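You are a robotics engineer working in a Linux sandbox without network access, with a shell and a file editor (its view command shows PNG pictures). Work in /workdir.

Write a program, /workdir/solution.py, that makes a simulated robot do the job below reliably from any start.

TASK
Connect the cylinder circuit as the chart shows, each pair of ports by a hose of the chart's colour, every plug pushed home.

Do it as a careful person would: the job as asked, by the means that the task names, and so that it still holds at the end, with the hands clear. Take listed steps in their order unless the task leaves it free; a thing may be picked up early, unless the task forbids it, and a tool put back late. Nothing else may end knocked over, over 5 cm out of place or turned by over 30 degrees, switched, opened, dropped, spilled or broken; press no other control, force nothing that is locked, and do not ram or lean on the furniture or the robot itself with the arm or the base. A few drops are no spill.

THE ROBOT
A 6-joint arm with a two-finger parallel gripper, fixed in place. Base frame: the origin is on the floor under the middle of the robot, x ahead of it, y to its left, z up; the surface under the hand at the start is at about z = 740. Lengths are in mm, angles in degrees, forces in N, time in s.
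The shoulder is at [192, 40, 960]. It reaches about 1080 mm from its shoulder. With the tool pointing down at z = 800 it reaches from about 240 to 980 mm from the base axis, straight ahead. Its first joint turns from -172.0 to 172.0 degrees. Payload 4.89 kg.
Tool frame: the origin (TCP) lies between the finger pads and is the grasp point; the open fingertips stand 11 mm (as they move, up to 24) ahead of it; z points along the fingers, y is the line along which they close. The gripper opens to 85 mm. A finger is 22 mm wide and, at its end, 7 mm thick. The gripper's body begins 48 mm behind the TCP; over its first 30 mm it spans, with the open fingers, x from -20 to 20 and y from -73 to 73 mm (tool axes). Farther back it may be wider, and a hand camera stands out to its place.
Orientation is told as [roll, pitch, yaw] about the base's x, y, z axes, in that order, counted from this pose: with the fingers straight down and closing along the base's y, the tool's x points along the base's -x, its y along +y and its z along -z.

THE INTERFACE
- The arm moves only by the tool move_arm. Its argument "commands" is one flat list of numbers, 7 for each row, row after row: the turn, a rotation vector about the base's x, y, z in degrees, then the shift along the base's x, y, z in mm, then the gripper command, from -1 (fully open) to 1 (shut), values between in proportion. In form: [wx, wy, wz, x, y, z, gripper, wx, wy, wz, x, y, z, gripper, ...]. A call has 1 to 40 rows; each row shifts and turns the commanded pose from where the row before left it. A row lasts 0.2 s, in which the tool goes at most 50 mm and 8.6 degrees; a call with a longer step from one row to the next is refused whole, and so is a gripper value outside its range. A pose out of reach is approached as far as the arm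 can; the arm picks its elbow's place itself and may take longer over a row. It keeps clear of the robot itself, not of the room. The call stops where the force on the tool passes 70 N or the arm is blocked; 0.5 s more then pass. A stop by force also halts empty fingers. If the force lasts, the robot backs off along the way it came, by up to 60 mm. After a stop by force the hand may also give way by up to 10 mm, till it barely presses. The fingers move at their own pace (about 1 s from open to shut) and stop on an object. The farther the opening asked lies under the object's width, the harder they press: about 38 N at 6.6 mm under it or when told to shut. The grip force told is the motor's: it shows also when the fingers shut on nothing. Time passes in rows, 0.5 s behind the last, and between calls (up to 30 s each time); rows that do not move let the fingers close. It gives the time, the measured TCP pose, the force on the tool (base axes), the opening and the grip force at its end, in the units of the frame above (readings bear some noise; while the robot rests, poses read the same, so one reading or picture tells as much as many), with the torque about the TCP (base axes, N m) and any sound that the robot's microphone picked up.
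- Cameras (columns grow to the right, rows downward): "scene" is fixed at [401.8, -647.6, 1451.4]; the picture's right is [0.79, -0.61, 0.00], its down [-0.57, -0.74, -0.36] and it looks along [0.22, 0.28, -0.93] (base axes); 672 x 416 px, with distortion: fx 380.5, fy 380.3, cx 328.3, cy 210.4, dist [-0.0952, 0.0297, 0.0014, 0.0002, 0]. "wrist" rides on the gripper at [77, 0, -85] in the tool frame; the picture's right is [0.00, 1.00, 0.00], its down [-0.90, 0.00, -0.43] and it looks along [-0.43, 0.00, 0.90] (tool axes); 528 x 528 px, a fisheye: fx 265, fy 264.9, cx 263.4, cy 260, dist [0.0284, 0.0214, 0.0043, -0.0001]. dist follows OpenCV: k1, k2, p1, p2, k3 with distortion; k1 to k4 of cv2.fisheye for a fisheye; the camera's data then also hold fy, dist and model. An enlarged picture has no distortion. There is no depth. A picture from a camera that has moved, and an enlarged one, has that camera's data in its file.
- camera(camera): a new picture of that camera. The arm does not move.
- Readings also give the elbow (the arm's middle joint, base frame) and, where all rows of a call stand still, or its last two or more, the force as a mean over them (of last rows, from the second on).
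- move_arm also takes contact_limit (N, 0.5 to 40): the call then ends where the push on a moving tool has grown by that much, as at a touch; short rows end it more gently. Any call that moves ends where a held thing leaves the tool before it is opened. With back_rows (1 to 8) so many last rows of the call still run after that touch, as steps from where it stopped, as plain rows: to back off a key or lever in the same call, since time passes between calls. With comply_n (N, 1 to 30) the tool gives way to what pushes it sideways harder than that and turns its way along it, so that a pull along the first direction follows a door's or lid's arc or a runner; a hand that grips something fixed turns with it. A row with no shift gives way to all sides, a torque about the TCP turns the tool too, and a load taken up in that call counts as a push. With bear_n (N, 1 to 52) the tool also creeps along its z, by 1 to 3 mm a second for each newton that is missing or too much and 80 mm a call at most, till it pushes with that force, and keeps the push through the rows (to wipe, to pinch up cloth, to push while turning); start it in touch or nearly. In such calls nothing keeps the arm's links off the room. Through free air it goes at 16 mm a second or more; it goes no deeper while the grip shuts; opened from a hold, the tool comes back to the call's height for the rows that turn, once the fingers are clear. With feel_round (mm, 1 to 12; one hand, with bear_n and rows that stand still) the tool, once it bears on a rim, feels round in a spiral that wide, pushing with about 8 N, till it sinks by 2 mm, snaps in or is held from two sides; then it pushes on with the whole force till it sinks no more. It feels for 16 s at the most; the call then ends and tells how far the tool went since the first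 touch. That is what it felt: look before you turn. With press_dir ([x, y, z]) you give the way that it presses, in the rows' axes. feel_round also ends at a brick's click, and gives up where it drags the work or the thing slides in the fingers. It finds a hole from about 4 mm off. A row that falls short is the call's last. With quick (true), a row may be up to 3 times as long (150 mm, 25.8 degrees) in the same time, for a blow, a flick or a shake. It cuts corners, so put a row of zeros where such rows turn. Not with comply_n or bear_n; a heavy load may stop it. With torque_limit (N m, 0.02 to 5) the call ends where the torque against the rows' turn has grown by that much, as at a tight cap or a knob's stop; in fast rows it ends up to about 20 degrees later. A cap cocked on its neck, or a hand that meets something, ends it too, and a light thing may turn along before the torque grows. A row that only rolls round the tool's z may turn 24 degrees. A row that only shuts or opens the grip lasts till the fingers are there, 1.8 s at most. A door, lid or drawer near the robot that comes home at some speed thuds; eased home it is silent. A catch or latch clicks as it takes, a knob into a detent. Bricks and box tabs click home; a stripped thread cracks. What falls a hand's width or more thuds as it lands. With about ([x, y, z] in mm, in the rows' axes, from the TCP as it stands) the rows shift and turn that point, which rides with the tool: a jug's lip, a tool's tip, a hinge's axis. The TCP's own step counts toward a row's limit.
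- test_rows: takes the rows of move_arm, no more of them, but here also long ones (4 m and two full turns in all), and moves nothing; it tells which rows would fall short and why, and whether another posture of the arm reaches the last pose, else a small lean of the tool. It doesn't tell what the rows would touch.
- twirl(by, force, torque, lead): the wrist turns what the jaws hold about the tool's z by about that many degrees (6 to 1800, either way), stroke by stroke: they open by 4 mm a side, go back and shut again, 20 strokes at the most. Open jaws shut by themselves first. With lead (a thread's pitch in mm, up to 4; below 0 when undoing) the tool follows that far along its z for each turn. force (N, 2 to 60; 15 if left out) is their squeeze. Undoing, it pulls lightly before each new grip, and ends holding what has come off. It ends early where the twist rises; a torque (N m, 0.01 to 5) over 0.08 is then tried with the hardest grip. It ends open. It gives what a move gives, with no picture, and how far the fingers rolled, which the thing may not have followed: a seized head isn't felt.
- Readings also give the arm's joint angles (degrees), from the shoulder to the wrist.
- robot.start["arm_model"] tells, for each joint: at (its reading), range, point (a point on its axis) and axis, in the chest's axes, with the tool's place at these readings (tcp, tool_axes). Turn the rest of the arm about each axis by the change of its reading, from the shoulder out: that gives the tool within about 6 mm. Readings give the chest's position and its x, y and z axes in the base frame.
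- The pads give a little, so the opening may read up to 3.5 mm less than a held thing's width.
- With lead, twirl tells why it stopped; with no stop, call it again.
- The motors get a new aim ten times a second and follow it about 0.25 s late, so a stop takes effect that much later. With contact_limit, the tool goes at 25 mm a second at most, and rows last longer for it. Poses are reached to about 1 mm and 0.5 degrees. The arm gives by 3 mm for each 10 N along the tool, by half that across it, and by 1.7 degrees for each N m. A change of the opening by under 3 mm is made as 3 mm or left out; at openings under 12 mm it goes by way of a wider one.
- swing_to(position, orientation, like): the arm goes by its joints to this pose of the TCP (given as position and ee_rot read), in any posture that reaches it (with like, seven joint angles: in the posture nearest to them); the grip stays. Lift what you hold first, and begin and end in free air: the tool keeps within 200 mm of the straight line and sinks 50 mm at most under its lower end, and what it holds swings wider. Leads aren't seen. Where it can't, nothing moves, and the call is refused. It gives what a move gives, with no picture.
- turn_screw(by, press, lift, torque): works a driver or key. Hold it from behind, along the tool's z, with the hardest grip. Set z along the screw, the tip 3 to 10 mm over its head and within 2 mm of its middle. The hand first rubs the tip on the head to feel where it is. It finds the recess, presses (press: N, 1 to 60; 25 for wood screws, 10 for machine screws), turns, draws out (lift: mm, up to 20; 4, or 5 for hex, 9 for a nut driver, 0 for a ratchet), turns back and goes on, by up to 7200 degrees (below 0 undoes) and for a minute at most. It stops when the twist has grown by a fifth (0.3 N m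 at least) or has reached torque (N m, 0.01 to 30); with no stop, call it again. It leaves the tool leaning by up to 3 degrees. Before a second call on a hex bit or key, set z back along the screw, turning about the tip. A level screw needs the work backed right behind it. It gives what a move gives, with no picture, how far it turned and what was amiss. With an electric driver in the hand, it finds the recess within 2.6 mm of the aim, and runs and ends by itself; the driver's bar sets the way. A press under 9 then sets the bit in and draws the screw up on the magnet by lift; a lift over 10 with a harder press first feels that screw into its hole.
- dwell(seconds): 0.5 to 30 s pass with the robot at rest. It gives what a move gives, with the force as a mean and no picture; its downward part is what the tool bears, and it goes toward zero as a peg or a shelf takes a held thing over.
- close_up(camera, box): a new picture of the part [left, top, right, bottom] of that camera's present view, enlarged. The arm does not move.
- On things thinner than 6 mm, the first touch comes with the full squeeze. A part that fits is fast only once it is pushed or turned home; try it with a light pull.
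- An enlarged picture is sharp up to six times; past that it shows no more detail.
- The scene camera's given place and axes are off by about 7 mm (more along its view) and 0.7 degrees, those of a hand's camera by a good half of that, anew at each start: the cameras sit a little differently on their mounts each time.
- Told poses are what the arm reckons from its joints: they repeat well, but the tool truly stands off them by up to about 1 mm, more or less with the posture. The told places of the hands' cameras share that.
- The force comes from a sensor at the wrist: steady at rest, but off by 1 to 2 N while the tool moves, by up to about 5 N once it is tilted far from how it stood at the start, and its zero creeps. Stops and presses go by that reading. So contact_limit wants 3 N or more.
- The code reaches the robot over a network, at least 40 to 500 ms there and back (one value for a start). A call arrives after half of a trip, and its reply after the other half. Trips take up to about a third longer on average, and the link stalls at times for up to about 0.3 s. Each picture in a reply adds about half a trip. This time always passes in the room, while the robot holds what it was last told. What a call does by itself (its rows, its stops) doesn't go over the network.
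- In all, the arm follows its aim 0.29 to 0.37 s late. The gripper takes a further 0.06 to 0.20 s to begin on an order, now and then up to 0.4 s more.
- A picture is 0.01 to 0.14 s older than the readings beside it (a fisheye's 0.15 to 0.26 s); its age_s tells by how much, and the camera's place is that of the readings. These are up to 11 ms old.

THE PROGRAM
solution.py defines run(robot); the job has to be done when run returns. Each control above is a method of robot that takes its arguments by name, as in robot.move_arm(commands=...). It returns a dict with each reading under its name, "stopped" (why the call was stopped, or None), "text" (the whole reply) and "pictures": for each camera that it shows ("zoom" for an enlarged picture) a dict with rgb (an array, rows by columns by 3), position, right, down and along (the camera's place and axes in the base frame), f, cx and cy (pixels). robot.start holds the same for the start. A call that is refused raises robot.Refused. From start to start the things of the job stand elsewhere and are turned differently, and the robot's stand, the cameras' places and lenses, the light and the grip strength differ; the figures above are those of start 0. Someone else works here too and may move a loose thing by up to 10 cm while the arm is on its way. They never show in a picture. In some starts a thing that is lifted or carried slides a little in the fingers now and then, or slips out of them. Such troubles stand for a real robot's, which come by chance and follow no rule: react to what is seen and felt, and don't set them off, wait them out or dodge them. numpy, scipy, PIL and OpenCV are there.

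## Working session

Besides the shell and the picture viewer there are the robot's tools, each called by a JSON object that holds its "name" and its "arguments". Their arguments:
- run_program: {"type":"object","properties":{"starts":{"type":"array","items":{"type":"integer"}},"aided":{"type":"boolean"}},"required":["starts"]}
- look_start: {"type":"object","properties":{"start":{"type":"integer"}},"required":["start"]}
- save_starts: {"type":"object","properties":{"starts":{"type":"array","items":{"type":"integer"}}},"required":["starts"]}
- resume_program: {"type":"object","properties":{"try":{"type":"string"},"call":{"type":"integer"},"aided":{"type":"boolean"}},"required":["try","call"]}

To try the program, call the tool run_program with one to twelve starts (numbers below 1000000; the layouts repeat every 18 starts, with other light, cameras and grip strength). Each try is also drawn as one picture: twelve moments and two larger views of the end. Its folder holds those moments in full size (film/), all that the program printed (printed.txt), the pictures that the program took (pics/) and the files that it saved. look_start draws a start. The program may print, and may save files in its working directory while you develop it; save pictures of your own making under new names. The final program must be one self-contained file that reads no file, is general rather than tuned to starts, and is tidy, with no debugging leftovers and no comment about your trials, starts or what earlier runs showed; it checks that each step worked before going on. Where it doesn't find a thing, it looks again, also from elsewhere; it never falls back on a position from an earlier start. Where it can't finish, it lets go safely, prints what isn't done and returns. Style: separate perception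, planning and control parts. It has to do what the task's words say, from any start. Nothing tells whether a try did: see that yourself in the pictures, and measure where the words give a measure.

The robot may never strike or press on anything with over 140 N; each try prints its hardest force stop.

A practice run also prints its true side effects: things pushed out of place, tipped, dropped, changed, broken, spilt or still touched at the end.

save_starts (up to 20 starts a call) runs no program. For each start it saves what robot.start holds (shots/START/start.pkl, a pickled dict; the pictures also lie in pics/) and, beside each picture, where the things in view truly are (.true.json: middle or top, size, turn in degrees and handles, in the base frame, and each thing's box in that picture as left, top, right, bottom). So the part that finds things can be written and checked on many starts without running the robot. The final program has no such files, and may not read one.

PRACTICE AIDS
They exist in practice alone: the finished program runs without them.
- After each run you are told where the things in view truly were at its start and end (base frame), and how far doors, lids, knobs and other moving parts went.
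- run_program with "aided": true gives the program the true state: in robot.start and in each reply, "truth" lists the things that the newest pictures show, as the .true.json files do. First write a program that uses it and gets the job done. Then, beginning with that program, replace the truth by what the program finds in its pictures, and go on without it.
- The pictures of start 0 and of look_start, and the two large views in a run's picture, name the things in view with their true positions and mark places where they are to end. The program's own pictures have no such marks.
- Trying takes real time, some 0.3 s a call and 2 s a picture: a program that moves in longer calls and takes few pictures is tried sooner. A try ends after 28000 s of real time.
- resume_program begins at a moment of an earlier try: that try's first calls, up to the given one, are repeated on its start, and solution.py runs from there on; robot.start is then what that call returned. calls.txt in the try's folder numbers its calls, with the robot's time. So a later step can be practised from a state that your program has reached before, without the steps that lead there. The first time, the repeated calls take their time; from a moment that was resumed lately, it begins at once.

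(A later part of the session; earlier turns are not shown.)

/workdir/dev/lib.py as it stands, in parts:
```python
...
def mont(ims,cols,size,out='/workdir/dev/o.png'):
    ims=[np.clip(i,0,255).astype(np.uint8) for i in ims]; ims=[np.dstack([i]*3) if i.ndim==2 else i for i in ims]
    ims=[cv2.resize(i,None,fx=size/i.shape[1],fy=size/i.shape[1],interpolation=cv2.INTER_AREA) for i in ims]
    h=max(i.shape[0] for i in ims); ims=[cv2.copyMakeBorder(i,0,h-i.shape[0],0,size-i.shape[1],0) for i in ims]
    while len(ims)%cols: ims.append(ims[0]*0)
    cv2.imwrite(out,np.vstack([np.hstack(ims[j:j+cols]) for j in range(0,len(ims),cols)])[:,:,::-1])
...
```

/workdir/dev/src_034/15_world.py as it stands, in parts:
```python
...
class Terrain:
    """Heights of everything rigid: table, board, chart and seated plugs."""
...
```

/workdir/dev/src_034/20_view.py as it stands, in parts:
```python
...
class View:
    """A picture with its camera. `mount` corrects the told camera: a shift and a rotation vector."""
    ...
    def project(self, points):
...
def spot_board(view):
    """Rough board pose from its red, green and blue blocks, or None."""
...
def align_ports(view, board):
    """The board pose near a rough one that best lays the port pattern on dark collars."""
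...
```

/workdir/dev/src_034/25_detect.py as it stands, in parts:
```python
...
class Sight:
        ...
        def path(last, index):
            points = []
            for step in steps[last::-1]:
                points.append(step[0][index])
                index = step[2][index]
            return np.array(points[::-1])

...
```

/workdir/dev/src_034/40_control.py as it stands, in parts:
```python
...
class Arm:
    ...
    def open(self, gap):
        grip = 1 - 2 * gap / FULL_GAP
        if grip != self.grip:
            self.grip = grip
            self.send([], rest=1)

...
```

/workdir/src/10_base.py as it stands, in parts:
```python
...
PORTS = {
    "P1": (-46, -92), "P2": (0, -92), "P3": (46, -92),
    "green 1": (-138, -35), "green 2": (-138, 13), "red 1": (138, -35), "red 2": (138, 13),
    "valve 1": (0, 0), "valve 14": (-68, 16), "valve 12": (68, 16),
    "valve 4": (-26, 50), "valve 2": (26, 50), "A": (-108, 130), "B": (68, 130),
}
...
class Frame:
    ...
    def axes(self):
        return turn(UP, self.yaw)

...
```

View /workdir/runs/034_start175/film.png

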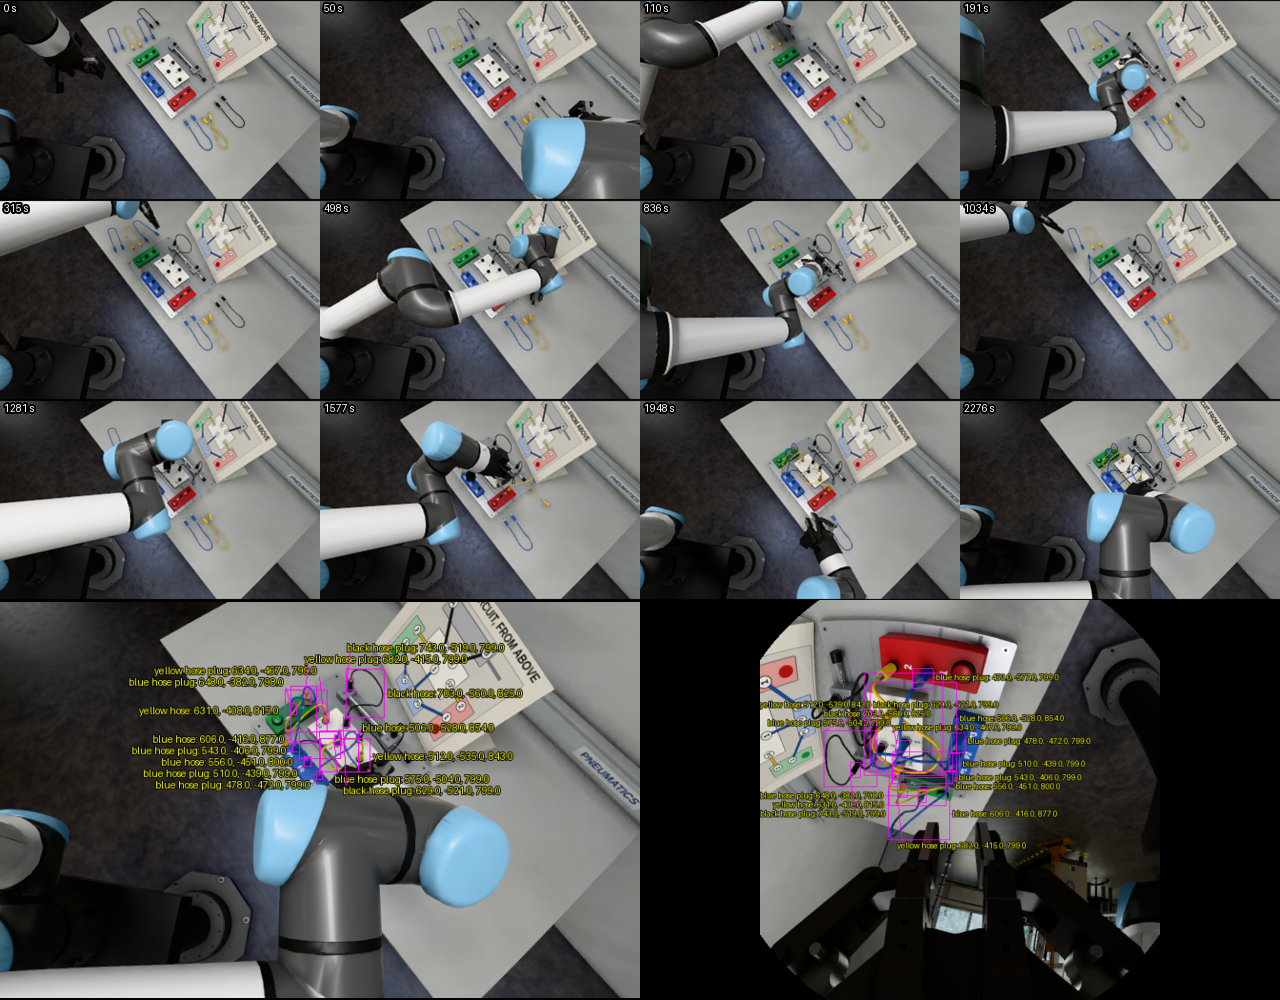

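```bash
cd /workdir && head -c 1500 runs/034_start175/calls.txt; echo; for d in runs/034_*; do echo "$d bear:$(grep -c bear_n $d/calls.txt) feel:$(grep -c feel_round $d/calls.txt) left:$(grep -ci 'left the\|slip\|thud' $d/calls.txt)"; done; cat src/50_job.py
```

```text
1 1.8 s move_arm
2 2.0 s camera
3 5.9 s move_arm
4 6.2 s camera
5 9.2 s move_arm
6 9.4 s close_up
7 12.0 s move_arm
8 12.2 s close_up
9 16.5 s move_arm
10 16.7 s close_up
11 20.1 s move_arm
12 20.4 s close_up
13 23.0 s move_arm
14 23.2 s close_up
15 27.8 s move_arm
16 28.0 s close_up
17 30.7 s move_arm
18 30.9 s close_up
19 34.3 s move_arm
20 34.5 s close_up
21 38.7 s move_arm
22 38.9 s close_up
23 42.0 s move_arm
24 42.2 s close_up
25 49.7 s move_arm
26 49.9 s close_up
27 55.0 s move_arm
28 55.2 s close_up
29 58.2 s move_arm
30 58.4 s close_up
31 65.6 s move_arm
32 65.8 s close_up
33 70.8 s move_arm
34 71.0 s close_up
35 74.5 s move_arm
36 74.7 s close_up
37 81.7 s move_arm
38 81.9 s close_up
39 87.7 s move_arm
40 88.0 s close_up
41 92.2 s move_arm
42 95.7 s move_arm
43 95.9 s close_up
44 98.4 s move_arm
45 100.7 s move_arm
46 102.2 s move_arm
47 105.2 s move_arm
48 110.2 s move_arm
49 112.1 s move_arm
50 114.2 s move_arm
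51 115.5 s move_arm
52 118.2 s move_arm
53 121.3 s move_arm
54 121.5 s close_up
55 125.0 s move_arm
56 125.2 s close_up
57 128.6 s move_arm
58 128.8 s close_up
59 137.2 s move_arm
60 137.4 s close_up
61 144.0 s move_arm
62 144.2 s close_up
63 147.7 s move_arm
64 149.2 s move_arm
65 153.5 s swing_to
66 158.6 s move_arm
67 158.8 s close_up
68 161.6 s move_arm
69 163.9 s move_arm
70 165.8 s move_arm
71 168.7 s move_arm
72 168.9 s close_up
73 178.9 s move_arm
74 187.4 s move_arm
75 187.6 s close_up
76 188.2 s close_up
77 190.9 s move_arm
78 194.0 s move_arm
79 
runs/034_start160 bear:0 feel:0 left:0
runs/034_start161 bear:0 feel:0 left:0
runs/034_start162 bear:0 feel:0 left:0
runs/034_start163 bear:0 feel:0 left:0
runs/034_start164 bear:0 feel:0 left:0
runs/034_start165 bear:0 feel:0 left:0
runs/034_start167 bear:0 feel:0 left:0
runs/034_start169 bear:0 feel:0 left:0
runs/034_start171 bear:0 feel:0 left:0
runs/034_start173 bear:0 feel:0 left:0
runs/034_start175 bear:0 feel:0 left:0
runs/034_start177 bear:0 feel:0 left:0


# =============================================================================
# The job
# =============================================================================

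PROBES = (((0, 0), (1.6, 0), (-1.6, 0)),
          ((0, 0), (0.8, 1.4), (-0.8, -1.4), (-0.8, 1.4), (0.8, -1.4), (3, 0), (-3, 0)))
PATIENCE = 13                     # steps on one link before the others get their turn
RESEATS = 5                       # how often a link's plugs may be drawn out for standing proud


class Job:
    def __init__(self, robot):
        self.arm = Arm(robot)
        self.planner = Planner(Kinematics(robot.start), None)
        self.hands = Hands(self.arm, self.planner)
        self.eyes = Eyes(self.hands)
        self.links = []               # (port, port, colour)
        self.lying = {}               # link -> its hose as last seen, as clutter
        self.heights = {}             # port -> how far its plug was seen to be from home
        self.steps = Counter()        # link -> the steps taken on it
        self.stuck = Counter()        # link -> those since one of its plugs last went in
        self.reseats = Counter()      # link -> those that were for a proud plug
        self.reviewed = 0             # the sounds up to here are dealt with

    @property
    def terrain(self):
        return self.planner.terrain

    def run(self):
        try:
            self.arm.open(RELEASE_GAP)
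            persist(self.eyes.find_board)
            self.links = working_order(persist(self.eyes.find_chart))
            self.planner.pairs = {a: b for link in self.links for a, b in (link[:2], link[1::-1])}
            self.take_stock([(-300, 40), (300, 40)])
            while self.pending():
                self.advance(min(self.pending(), key=lambda link: self.steps[link] // PATIENCE))
        except Setback as setback:
            print(f"Not done: {setback}.")
        for a, b, colour in self.missing():
            print(f"Not done: the {colour} hose from {a} to {b}.")

    def missing(self):
        return [link for link in self.links if len(self.done(link)) < 2 or self.proud(link)]

    def pending(self):
        """The missing links that are worth another step."""
        return [link for link in self.missing() if self.steps[link] < 3 * PATIENCE
                and (len(self.done(link)) < 2 or self.reseats[link] < RESEATS)]

    def done(self, link):
        return [port for port in link[:2] if port in self.terrain.seated]

    def proud(self, link):
        return [port for port in self.done(link) if self.heights.get(port, 0) > PROUD]

    def daring(self, link):
        """How far to stray from the best plans, which grows as they fail."""
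        return int(np.clip(self.steps[link] - len(self.done(link)) - 2, 0, 5))

    def others(self, link, plugs=()):
        """The clutter of all hoses but a link's own, with that of some plugs just seen."""
        return merged([clutter_of(plugs), *(rows for other, rows in self.lying.items() if other != link)])

    def around(self, link, plugs, plug):
        """The clutter round a plug that is to be taken: what was just seen, and the other links' loops."""
        loops = (rows for other, rows in self.lying.items() if other != link and self.done(other))
        return merged([clutter_of(plugs, plug), *loops])

    def advance(self, link):
        """Take the next step on a link."""
        self.steps[link] += 1
        self.stuck[link] += 1
        try:
            if not self.done(link):
                self.first_end(link)
            elif len(self.done(link)) == 2:
                self.reseat(link, self.proud(link)[0])
            elif self.stuck[link] % 4:
                self.second_end(link)
            else:
                self.lay_anew(link)
        except Setback:
            if self.hands.hold is not None:
                self.hands.lower()
        self.hands.let_go(self.others(link))
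        if len(self.done(link)) == 2 or self.arm.heard("pop", self.reviewed):
            self.review()

    def review(self):
        """Look the board over: which plugs have come out again or are not home, and how the hoses stand."""
        recheck = self.arm.heard("pop", self.reviewed) or not self.missing()
        self.reviewed = len(self.arm.sounds)
        open_ports, views = self.eyes.overview()
        if len(views) < 2:
            return
        for port in list(self.terrain.seated):
            unsure = port not in self.heights or recheck and not self.eyes.looks_home(port, views)
            if unsure and port not in open_ports:
                self.heights[port] = self.eyes.seat_height(port)
            if port in open_ports or self.heights[port] is None:
                self.terrain.seat(port, None)
        plugs = {plug.port: plug for plug in Sight(views, self.terrain).survey()}
        for link in self.links:
            if self.done(link):
                self.lying[link] = hose_of(*(plugs[port] for port in self.done(link)))

    def take_stock(self, places):
        """Share the hoses that lie about out among the links that are not begun."""
        board, found = self.terrain.board, []
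        for u, v in places:
            found += [plug for plug in self.eyes.survey(board.world((u, v, -45)), 240) if is_free(plug)]
        hoses = []
        for plug in sorted(found, key=lambda plug: -plug.sureness):
            rows = hose_of(plug)
            if all(plug.colour != other.colour or off_clutter(plug.centre, known) > 10 for other, known in hoses):
                hoses.append((plug, rows))
        self.lying.update(share_out(board, [link for link in self.links if not self.done(link)], hoses))

    def find_hose(self, link):
        """All plugs seen round a link's hose, and that hose's own."""
        colour = link[2]
        if link not in self.lying:
            self.take_stock([(u, v) for u in (-300, 300) for v in (-60, 160)] + [(0, 0)])
        if link not in self.lying:
            raise Setback(f"no {colour} hose is found")
        target = middle(self.lying.pop(link))
        plugs = self.eyes.survey(target, 170, 40 * self.daring(link))
        doubt = any(other[2] == colour and len(self.done(other)) == 1 for other in self.links)
        ends = [p for p in plugs if p.colour == colour and is_free(p) and (p.partner or not doubt)]
        if not ends:
            raise Setback(f"the {colour} hose is not where it was")
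        plug = min(ends, key=lambda p: np.linalg.norm(middle(hose_of(p)) - target) + 30 * (p.partner is None))
        self.lying[link] = hose_of(plug)
        return plugs, list(filter(None, (plug, plug.partner)))

    def find_loose_end(self, link):
        """All plugs seen round a half-connected hose, and its loose one."""
        port, again = self.done(link)[0], (self.stuck[link] - 1) % 4
        target = self.terrain.board.port(port)
        if link in self.lying:
            known = self.lying[link][:, :3]
            spread = (known - target) * (1, 1, 0)
            target = target + spread[np.linalg.norm(spread, axis=1).argmax()] * 0.6 - 20 * UP
        plugs = self.eyes.survey(target, 170 + 35 * again, 40 * again)
        seated = next((p for p in plugs if p.port == port), None)
        if seated is not None and seated.partner is not None and not seated.partner.port:
            self.lying[link] = hose_of(seated)
            return plugs, seated.partner
        if seated is not None and len(seated.hose) > 20:
            strays = [p for p in plugs if p.colour == link[2] and not (p.port or p.partner)
                      and np.linalg.norm(p.centre - seated.centre) < TETHER]
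            self.lying[link] = hose_of(seated, *strays)
        raise Setback(f"the other end of the {link[2]} hose is not found")

    def first_end(self, link):
        """Take a free hose by one plug and lay it from a port, or else move that plug somewhere handier."""
        planner, daring = self.planner, self.daring(link)
        plugs, ends = self.find_hose(link)
        others = self.others(link, [p for p in plugs if p not in ends])

        def effort(end):
            grasps = planner.grasps(end, PUSH_HOLDS, self.around(link, plugs, end), daring)
            reach = np.linalg.norm(end.centre - planner.kinematics.base)
            risk = 2 * ramp(self.terrain.from_edge(end.centre), 90, 30) + 12 * ramp(uncrossed(end, others), 160, 50)
            return risk + (grasps[0].cost if grasps else reach / 80)

        plug = (min if self.stuck[link] % 3 else max)(ends, key=effort)
        views = self.eyes.inspect(plug)
        clutter, tether = self.around(link, plugs, plug), other_end(plug)
        free = uncrossed(plug, others) > 55 or self.stuck[link] > 1
        direct = free and planner.first_grasp(plug, link[:2], clutter, others, daring)
        self.pick(plug, direct or planner.relocation(plug, tether, clutter, others, daring), views)
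        if not (direct and self.lay(link, others)):
            self.put_down(link, tether, others)

    def second_end(self, link):
        """Take a half-connected hose's loose plug to its port, or else move it somewhere handier."""
        planner, daring = self.planner, self.daring(link)
        plugs, plug = self.find_loose_end(link)
        port = self.planner.pairs[self.done(link)[0]]
        views = self.eyes.inspect(plug)
        others = self.others(link, [p for p in plugs if p not in (plug, plug.partner)])
        clutter, tether = self.around(link, plugs, plug), other_end(plug)
        direct = planner.second_grasp(plug, port, tether, clutter, others, daring)
        self.pick(plug, direct or planner.relocation(plug, tether, clutter, others, daring), views)
        if not (direct and self.plug_in(link, port, tether, others)):
            self.put_down(link, tether, others)

    def lay_anew(self, link):
        """Draw a half-connected hose's seated plug out again and lay the hose out afresh."""
        port, others, daring = self.done(link)[0], self.others(link), self.daring(link)
        self.draw_out(link, port,
                      lambda plug, clutter: self.planner.first_grasp(plug, link[:2], clutter, others, daring))
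        if not self.lay(link, others):
            self.put_down(link, self.terrain.board.port(port), others)

    def reseat(self, link, port):
        """Draw out a plug that something keeps from going home; put it in from the side, or lay it down first."""
        self.reseats[link] += 1
        others, daring = self.others(link), self.daring(link)
        tether = self.terrain.seated_plug(self.planner.pairs[port]).at(-CONE_END)
        self.draw_out(link, port,
                      lambda plug, clutter: self.planner.second_grasp(plug, port, tether, clutter, others, daring))
        if not (self.reseats[link] % 2 and self.plug_in(link, port, tether, others, wary=True)):
            self.put_down(link, tether, others)

    def draw_out(self, link, port, plan):
        """Take a port's plug with the grasp that `plan` finds for it among the clutter."""
        plug, own = self.terrain.seated_plug(port), self.lying.get(link, merged([]))
        plug.centre += self.heights.get(port, 0) * UP
        clutter = merged([own[np.linalg.norm(own[:, :3] - plug.centre, axis=1) > 45], self.others(link)])
        self.terrain.seat(port, None)
        try:
            self.pick(plug, plan(plug, clutter), None)
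        except Setback:
            if self.hands.hold is None:
                self.terrain.seat(port, plug.colour)
            raise
        self.reviewed = len(self.arm.sounds)

    def pick(self, plug, grasp, views):
        """Go to a plug, see once more where it is, take it and see how it is held."""
        if grasp is None:
            raise Setback("the plug cannot be gripped")
        self.arm.open(grasp.gap)
        self.hands.travel(grasp.above, grasp.rot)
        if views is not None and not grasp.hold.by_hose:
            expected = plug.centre
            self.eyes.refit(plug, views + [self.eyes.snap(plug.centre, 35)])
            grasp.pos = grasp.pos + plug.centre - expected
        self.hands.take(grasp)
        if grasp.hold.pushable:
            self.eyes.check_hold()

    def lay(self, link, clutter):
        """Lay the held hose out from one of its ports and plug it in there; gives False if there is no way."""
        hold = self.hands.hold
        plan = hold.pushable and self.planner.laying(self.arm.pose, hold, link[:2], clutter, self.daring(link))
        if not plan:
            return False
        port, spot, path = plan
        self.lying.pop(link, None)
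        self.hands.move(*path)
        self.planner.aims.setdefault(port, []).append(spot)
        self.lying[link] = hose_between(self.terrain.board.port(port), spot)
        if not self.plug_in(link, port, spot, clutter, there=True):
            self.put_down(link, spot, clutter)
        return True

    def plug_in(self, link, port, tether, clutter, there=False, wary=False):
        """Bring the held plug to a port, unless it is there, and push it home; gives whether it snapped in."""
        arm, hands, eyes = self.arm, self.hands, self.eyes
        for offsets in PROBES:
            if not there:
                options = self.planner.insertions(hands.hold, port, tether, clutter, arm.pose, wary)
                if not (hands.hold.pushable and options):
                    break
                hands.carry(options, tether, clutter)
            eyes.check_hold()
            if hands.hold.pushable and hands.push_home(eyes.find_mouth(port), offsets):
                self.terrain.seat(port, link[2])
                self.heights.pop(port, None)
                self.stuck[link] = 0
                return True
            there, wary = False, True
        return False

    def put_down(self, link, tether, clutter):
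        self.hands.put_down(tether, clutter)
        self.lying[link] = hose_between(tether, self.arm.pos)


def persist(step, times=3):
    """The result of a step that may take more than one go."""
    for _ in range(times - 1):
        try:
            return step()
        except Setback:
            continue
    return step()


def is_free(plug):
    return not plug.port and not (plug.partner and plug.partner.port)


def other_end(plug):
    return plug.partner.at(-CONE_END) if plug.partner else plug.at(-80)


def hose_of(*plugs):
    """The clutter of one hose, from one or both of its plugs."""
    ends = np.array([[*plug.at(-CONE_END), HOSE_RADIUS] for plug in plugs])
    return merged([ends, clutter_of([*plugs, *(p.partner for p in plugs if p.partner and not p.partner.port)])])


def hose_between(start, end):
    return np.c_[np.linspace(start, end, 40), np.full(40, HOSE_RADIUS)]


def middle(clutter):
    return (clutter[:, :3].min(0) + clutter[:, :3].max(0)) / 2


def working_order(links):
    """The links that reach the middle of the board before the others, each lot from the back to the front."""
    def rank(link):
        ports = np.array([PORTS[port] for port in link[:2]])
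        return np.abs(ports[:, 0]).min() > 40, -ports[:, 1].sum()

    return sorted(links, key=rank)


def share_out(board, links, hoses):
    """For each link a hose of its colour, so that all in all they lie near their ports."""
    cost = np.array([[np.sum((middle(rows) - (board.port(a) + board.port(b)) / 2) ** 2)
                      + 1e5 * (plug.partner is None) + 1e7 * (plug.colour != colour)
                      for plug, rows in hoses] for a, b, colour in links]).reshape(len(links), len(hoses))
    return {links[i]: hoses[j][1] for i, j in zip(*linear_sum_assignment(cost)) if cost[i, j] < 1e7}


def run(robot):
    Job(robot).run()
```

```bash
cd /workdir && cat > dev/seq.py <<'E'
# seq.py RUN: list the close looks (three aimed views) at each port, in order, with heights
exec(open('/workdir/dev/lib.py').read())
import json
from PIL import Image
def load(f,mount=None):
    j=json.load(open(f)); j={k:(np.array(v) if isinstance(v,list) else v) for k,v in j.items()}; j['rgb']=np.array(Image.open(f[:-4]+'png').convert('RGB'))
    return View(j,mount)
run=sys.argv[1]
fs=sorted(glob.glob(f'/workdir/runs/{run}/pics/*_zoom.json'),key=lambda f:int(os.path.basename(f).split('_')[0]))
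vs=[load(f) for f in fs[:5]]
board=next(filter(None,(spot_board(v) for v in vs))); board=align_ports(vs[0],board)
T=Terrain(board,(-200,0))
out=[]
for f in fs:
    v=load(f); n=int(os.path.basename(f).split('_')[0])
    for port in PORTS:
        m=board.port(port); x,y=v.project(m)
        if (m-v.origin)@v.axes[:,2]>0 and abs(x-v.width/2)<40 and abs(y-v.height/2)<40 and np.linalg.norm(m-v.origin)<190:
            out.append(f'{n}:{port}')
print(run,' '.join(out))
E
for r in 034_start175 034_start165 034_start160 034_start163; do python3 dev/seq.py $r; done
```

```text
034_start175 98:valve 4 198:B 297:B 359:valve 2 415:P2 448:valve 1 461:valve 1 521:valve 14 633:red 2 665:valve 12 720:green 1 754:P1 807:red 1 840:P3
034_start165 67:valve 4 164:B 251:valve 2 292:B 344:valve 1 377:P2 433:green 2 465:valve 14 519:red 2 551:valve 12 611:green 1 643:P1 697:red 1 729:P3
034_start160 142:valve 4 177:A 235:B 272:valve 2 329:P2 364:valve 1 379:valve 1 438:green 2 471:valve 14 552:valve 12 585:red 2 641:green 1 674:P1 728:red 1 760:P3
034_start163 68:A 204:valve 2 297:P2 352:green 2 386:valve 14 441:valve 12 473:red 2 528:green 1 561:P1
```

```bash
cd /workdir && cat > dev/strip.py <<'E'
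exec(open('/workdir/dev/lib.py').read())
from PIL import Image
run,a,b=sys.argv[1],int(sys.argv[2]),int(sys.argv[3])
fs=sorted(glob.glob(f'/workdir/runs/{run}/pics/*_zoom.png'),key=lambda f:int(os.path.basename(f).split('_')[0]))
ims=[]
for f in fs:
    n=int(os.path.basename(f).split('_')[0])
    if a<=n<=b:
        im=np.array(Image.open(f).convert('RGB').resize((300,300))); cv2.putText(im,str(n),(5,22),0,.8,(255,0,0),2); ims.append(im)
mont(ims,8,210)
E
python3 dev/strip.py 034_start175 190 305 && cp dev/o.png dev/o175.png; python3 dev/strip.py 034_start165 255 305 && cp dev/o.png dev/o165.png
```

```text
(no output)
```

View /workdir/dev/o175.png

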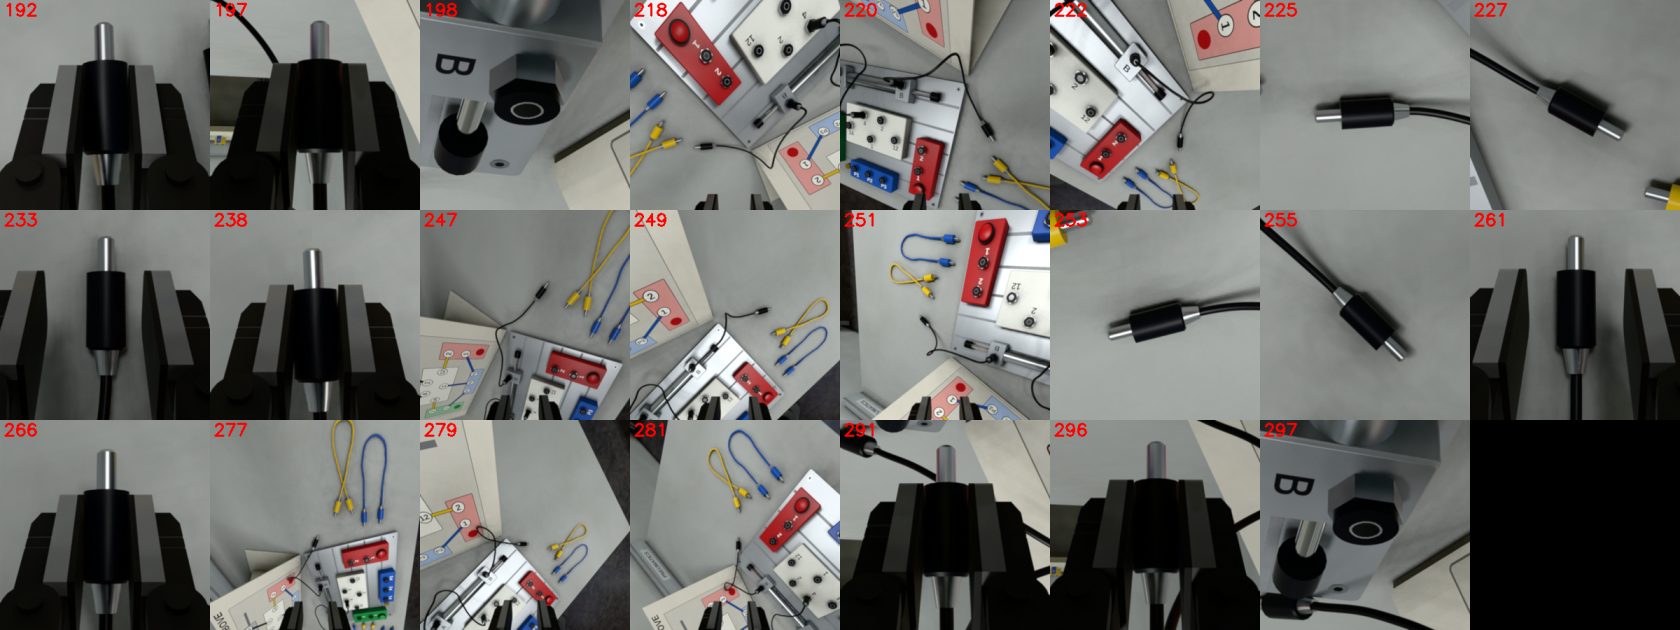

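View /workdir/dev/o165.png

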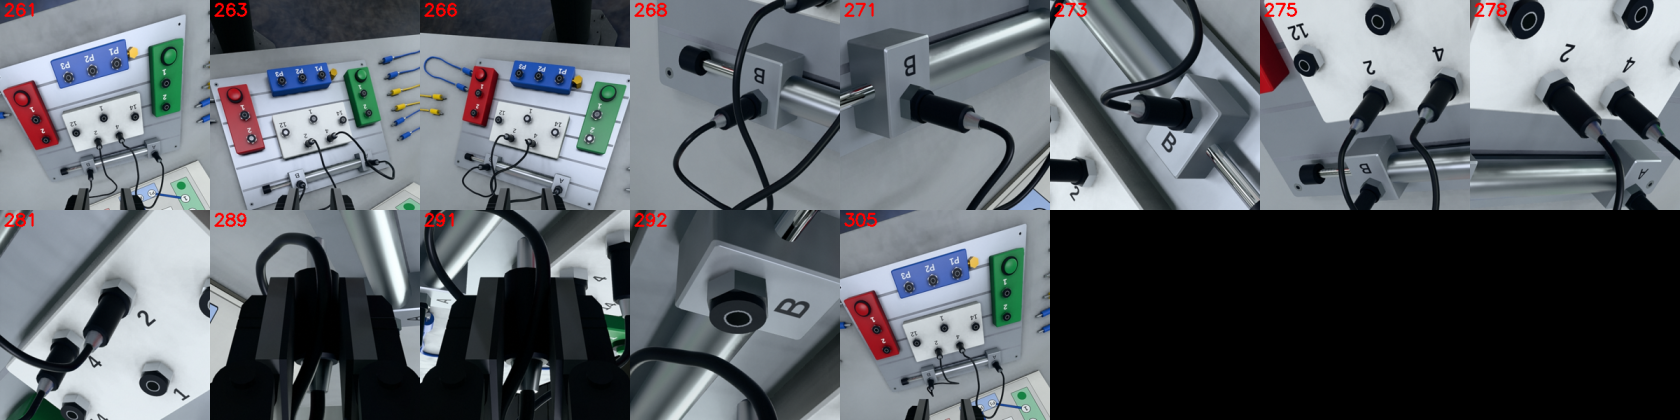

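```bash
cd /workdir && cmp solution.py runs/034_start177/solution.py && echo identical; grep -nE "open\(|pickle|truth|imwrite|\.save|debug|TODO|start [0-9]|trial" solution.py | grep -v "arm.open\|def open\|self.open"; grep -n "print(" solution.py; grep -nE "^(import|from) " solution.py; head -30 solution.py
```

```text
identical
452:    trials = lattice(np.arange(-20, 21), np.arange(-20, 21))
456:        cells = np.rint(trials[:, None] + ports).astype(int)
459:            best = (score.max(), trials[score.argmax()], yaw)
491:        trial, out = Board(x[:3], x[3]), []
495:                out.append(view.project([trial.port(name) for name in seen]) - list(seen.values()))
811:    """From 0 to 1, how sharp a view is across the edges of plugs at trial places."""
866:    def placed(trials):
867:        tilt, skew = np.radians(lean + trials[:, 3]), np.radians(trials[:, 4])
868:        return centre + trials[:, :3] @ moves, unit(np.stack([np.sin(tilt), skew, np.cos(tilt)], 1))
870:    def score(trials, blur):
871:        centres, axes = placed(trials)
874:    def best_of(trials, blur, count):
875:        prior = 0.004 * np.log1p((trials / (3.0, 1.5, 0.6, 3.0, 2.0)) ** 2).sum(1)
876:        return trials[np.argsort(prior - score(trials, blur))[:count]]
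879:    trials = lattice(np.arange(-10, 10.1, 0.3), np.arange(-6, 6.1, 1.5), [0], np.arange(-25, 26, 5), [0])
880:    trials = best_of(trials, 0.3, 100)[:, None] + lattice([0], [0], np.arange(-1, 1.1, 0.25), [0], np.arange(-5, 6))
881:    trials = best_of(trials.reshape(-1, 5), 0.2, 40)
886:        trials = best_of(np.repeat(trials, 30, axis=0) + steps, 0.2 if spread > 0.6 else 0.12, 40)
887:    best = trials[:10].mean(0, keepdims=True)
1852:            print(f"Not done: {setback}.")
1854:            print(f"Not done: the {colour} hose from {a} to {b}.")
9:import itertools
10:from collections import Counter
11:from dataclasses import dataclass, field, replace
13:import cv2
14:import numpy as np
15:from scipy import ndimage
16:from scipy.optimize import least_squares, linear_sum_assignment
17:from scipy.spatial import cKDTree
18:from scipy.spatial.transform import Rotation
"""Plumb a pneumatic training board as its chart shows.

A plug lies flat and has to go in upright, so the hand takes it leaning over the
hose, pitches through a right angle and pushes it home leaning the other way.

Parts: models of kit and robot, perception, planning, control, and the job itself.
Lengths are in mm, angles in degrees, forces in N.
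"""
import itertools
from collections import Counter
from dataclasses import dataclass, field, replace

import cv2
import numpy as np
from scipy import ndimage
from scipy.optimize import least_squares, linear_sum_assignment
from scipy.spatial import cKDTree
from scipy.spatial.transform import Rotation

# =============================================================================
# Models of the kit and the robot
# =============================================================================

# Board frame: origin on the mouth of valve port 1, u from the green to the red
# valve, v towards the cylinder, w up.
PORTS = {
    "P1": (-46, -92), "P2": (0, -92), "P3": (46, -92),
    "green 1": (-138, -35), "green 2": (-138, 13), "red 1": (138, -35), "red 2": (138, 13),
    "valve 1": (0, 0), "valve 14": (-68, 16), "valve 12": (68, 16),
    "valve 4": (-26, 50), "valve 2": (26, 50), "A": (-108, 130), "B": (68, 130),
```

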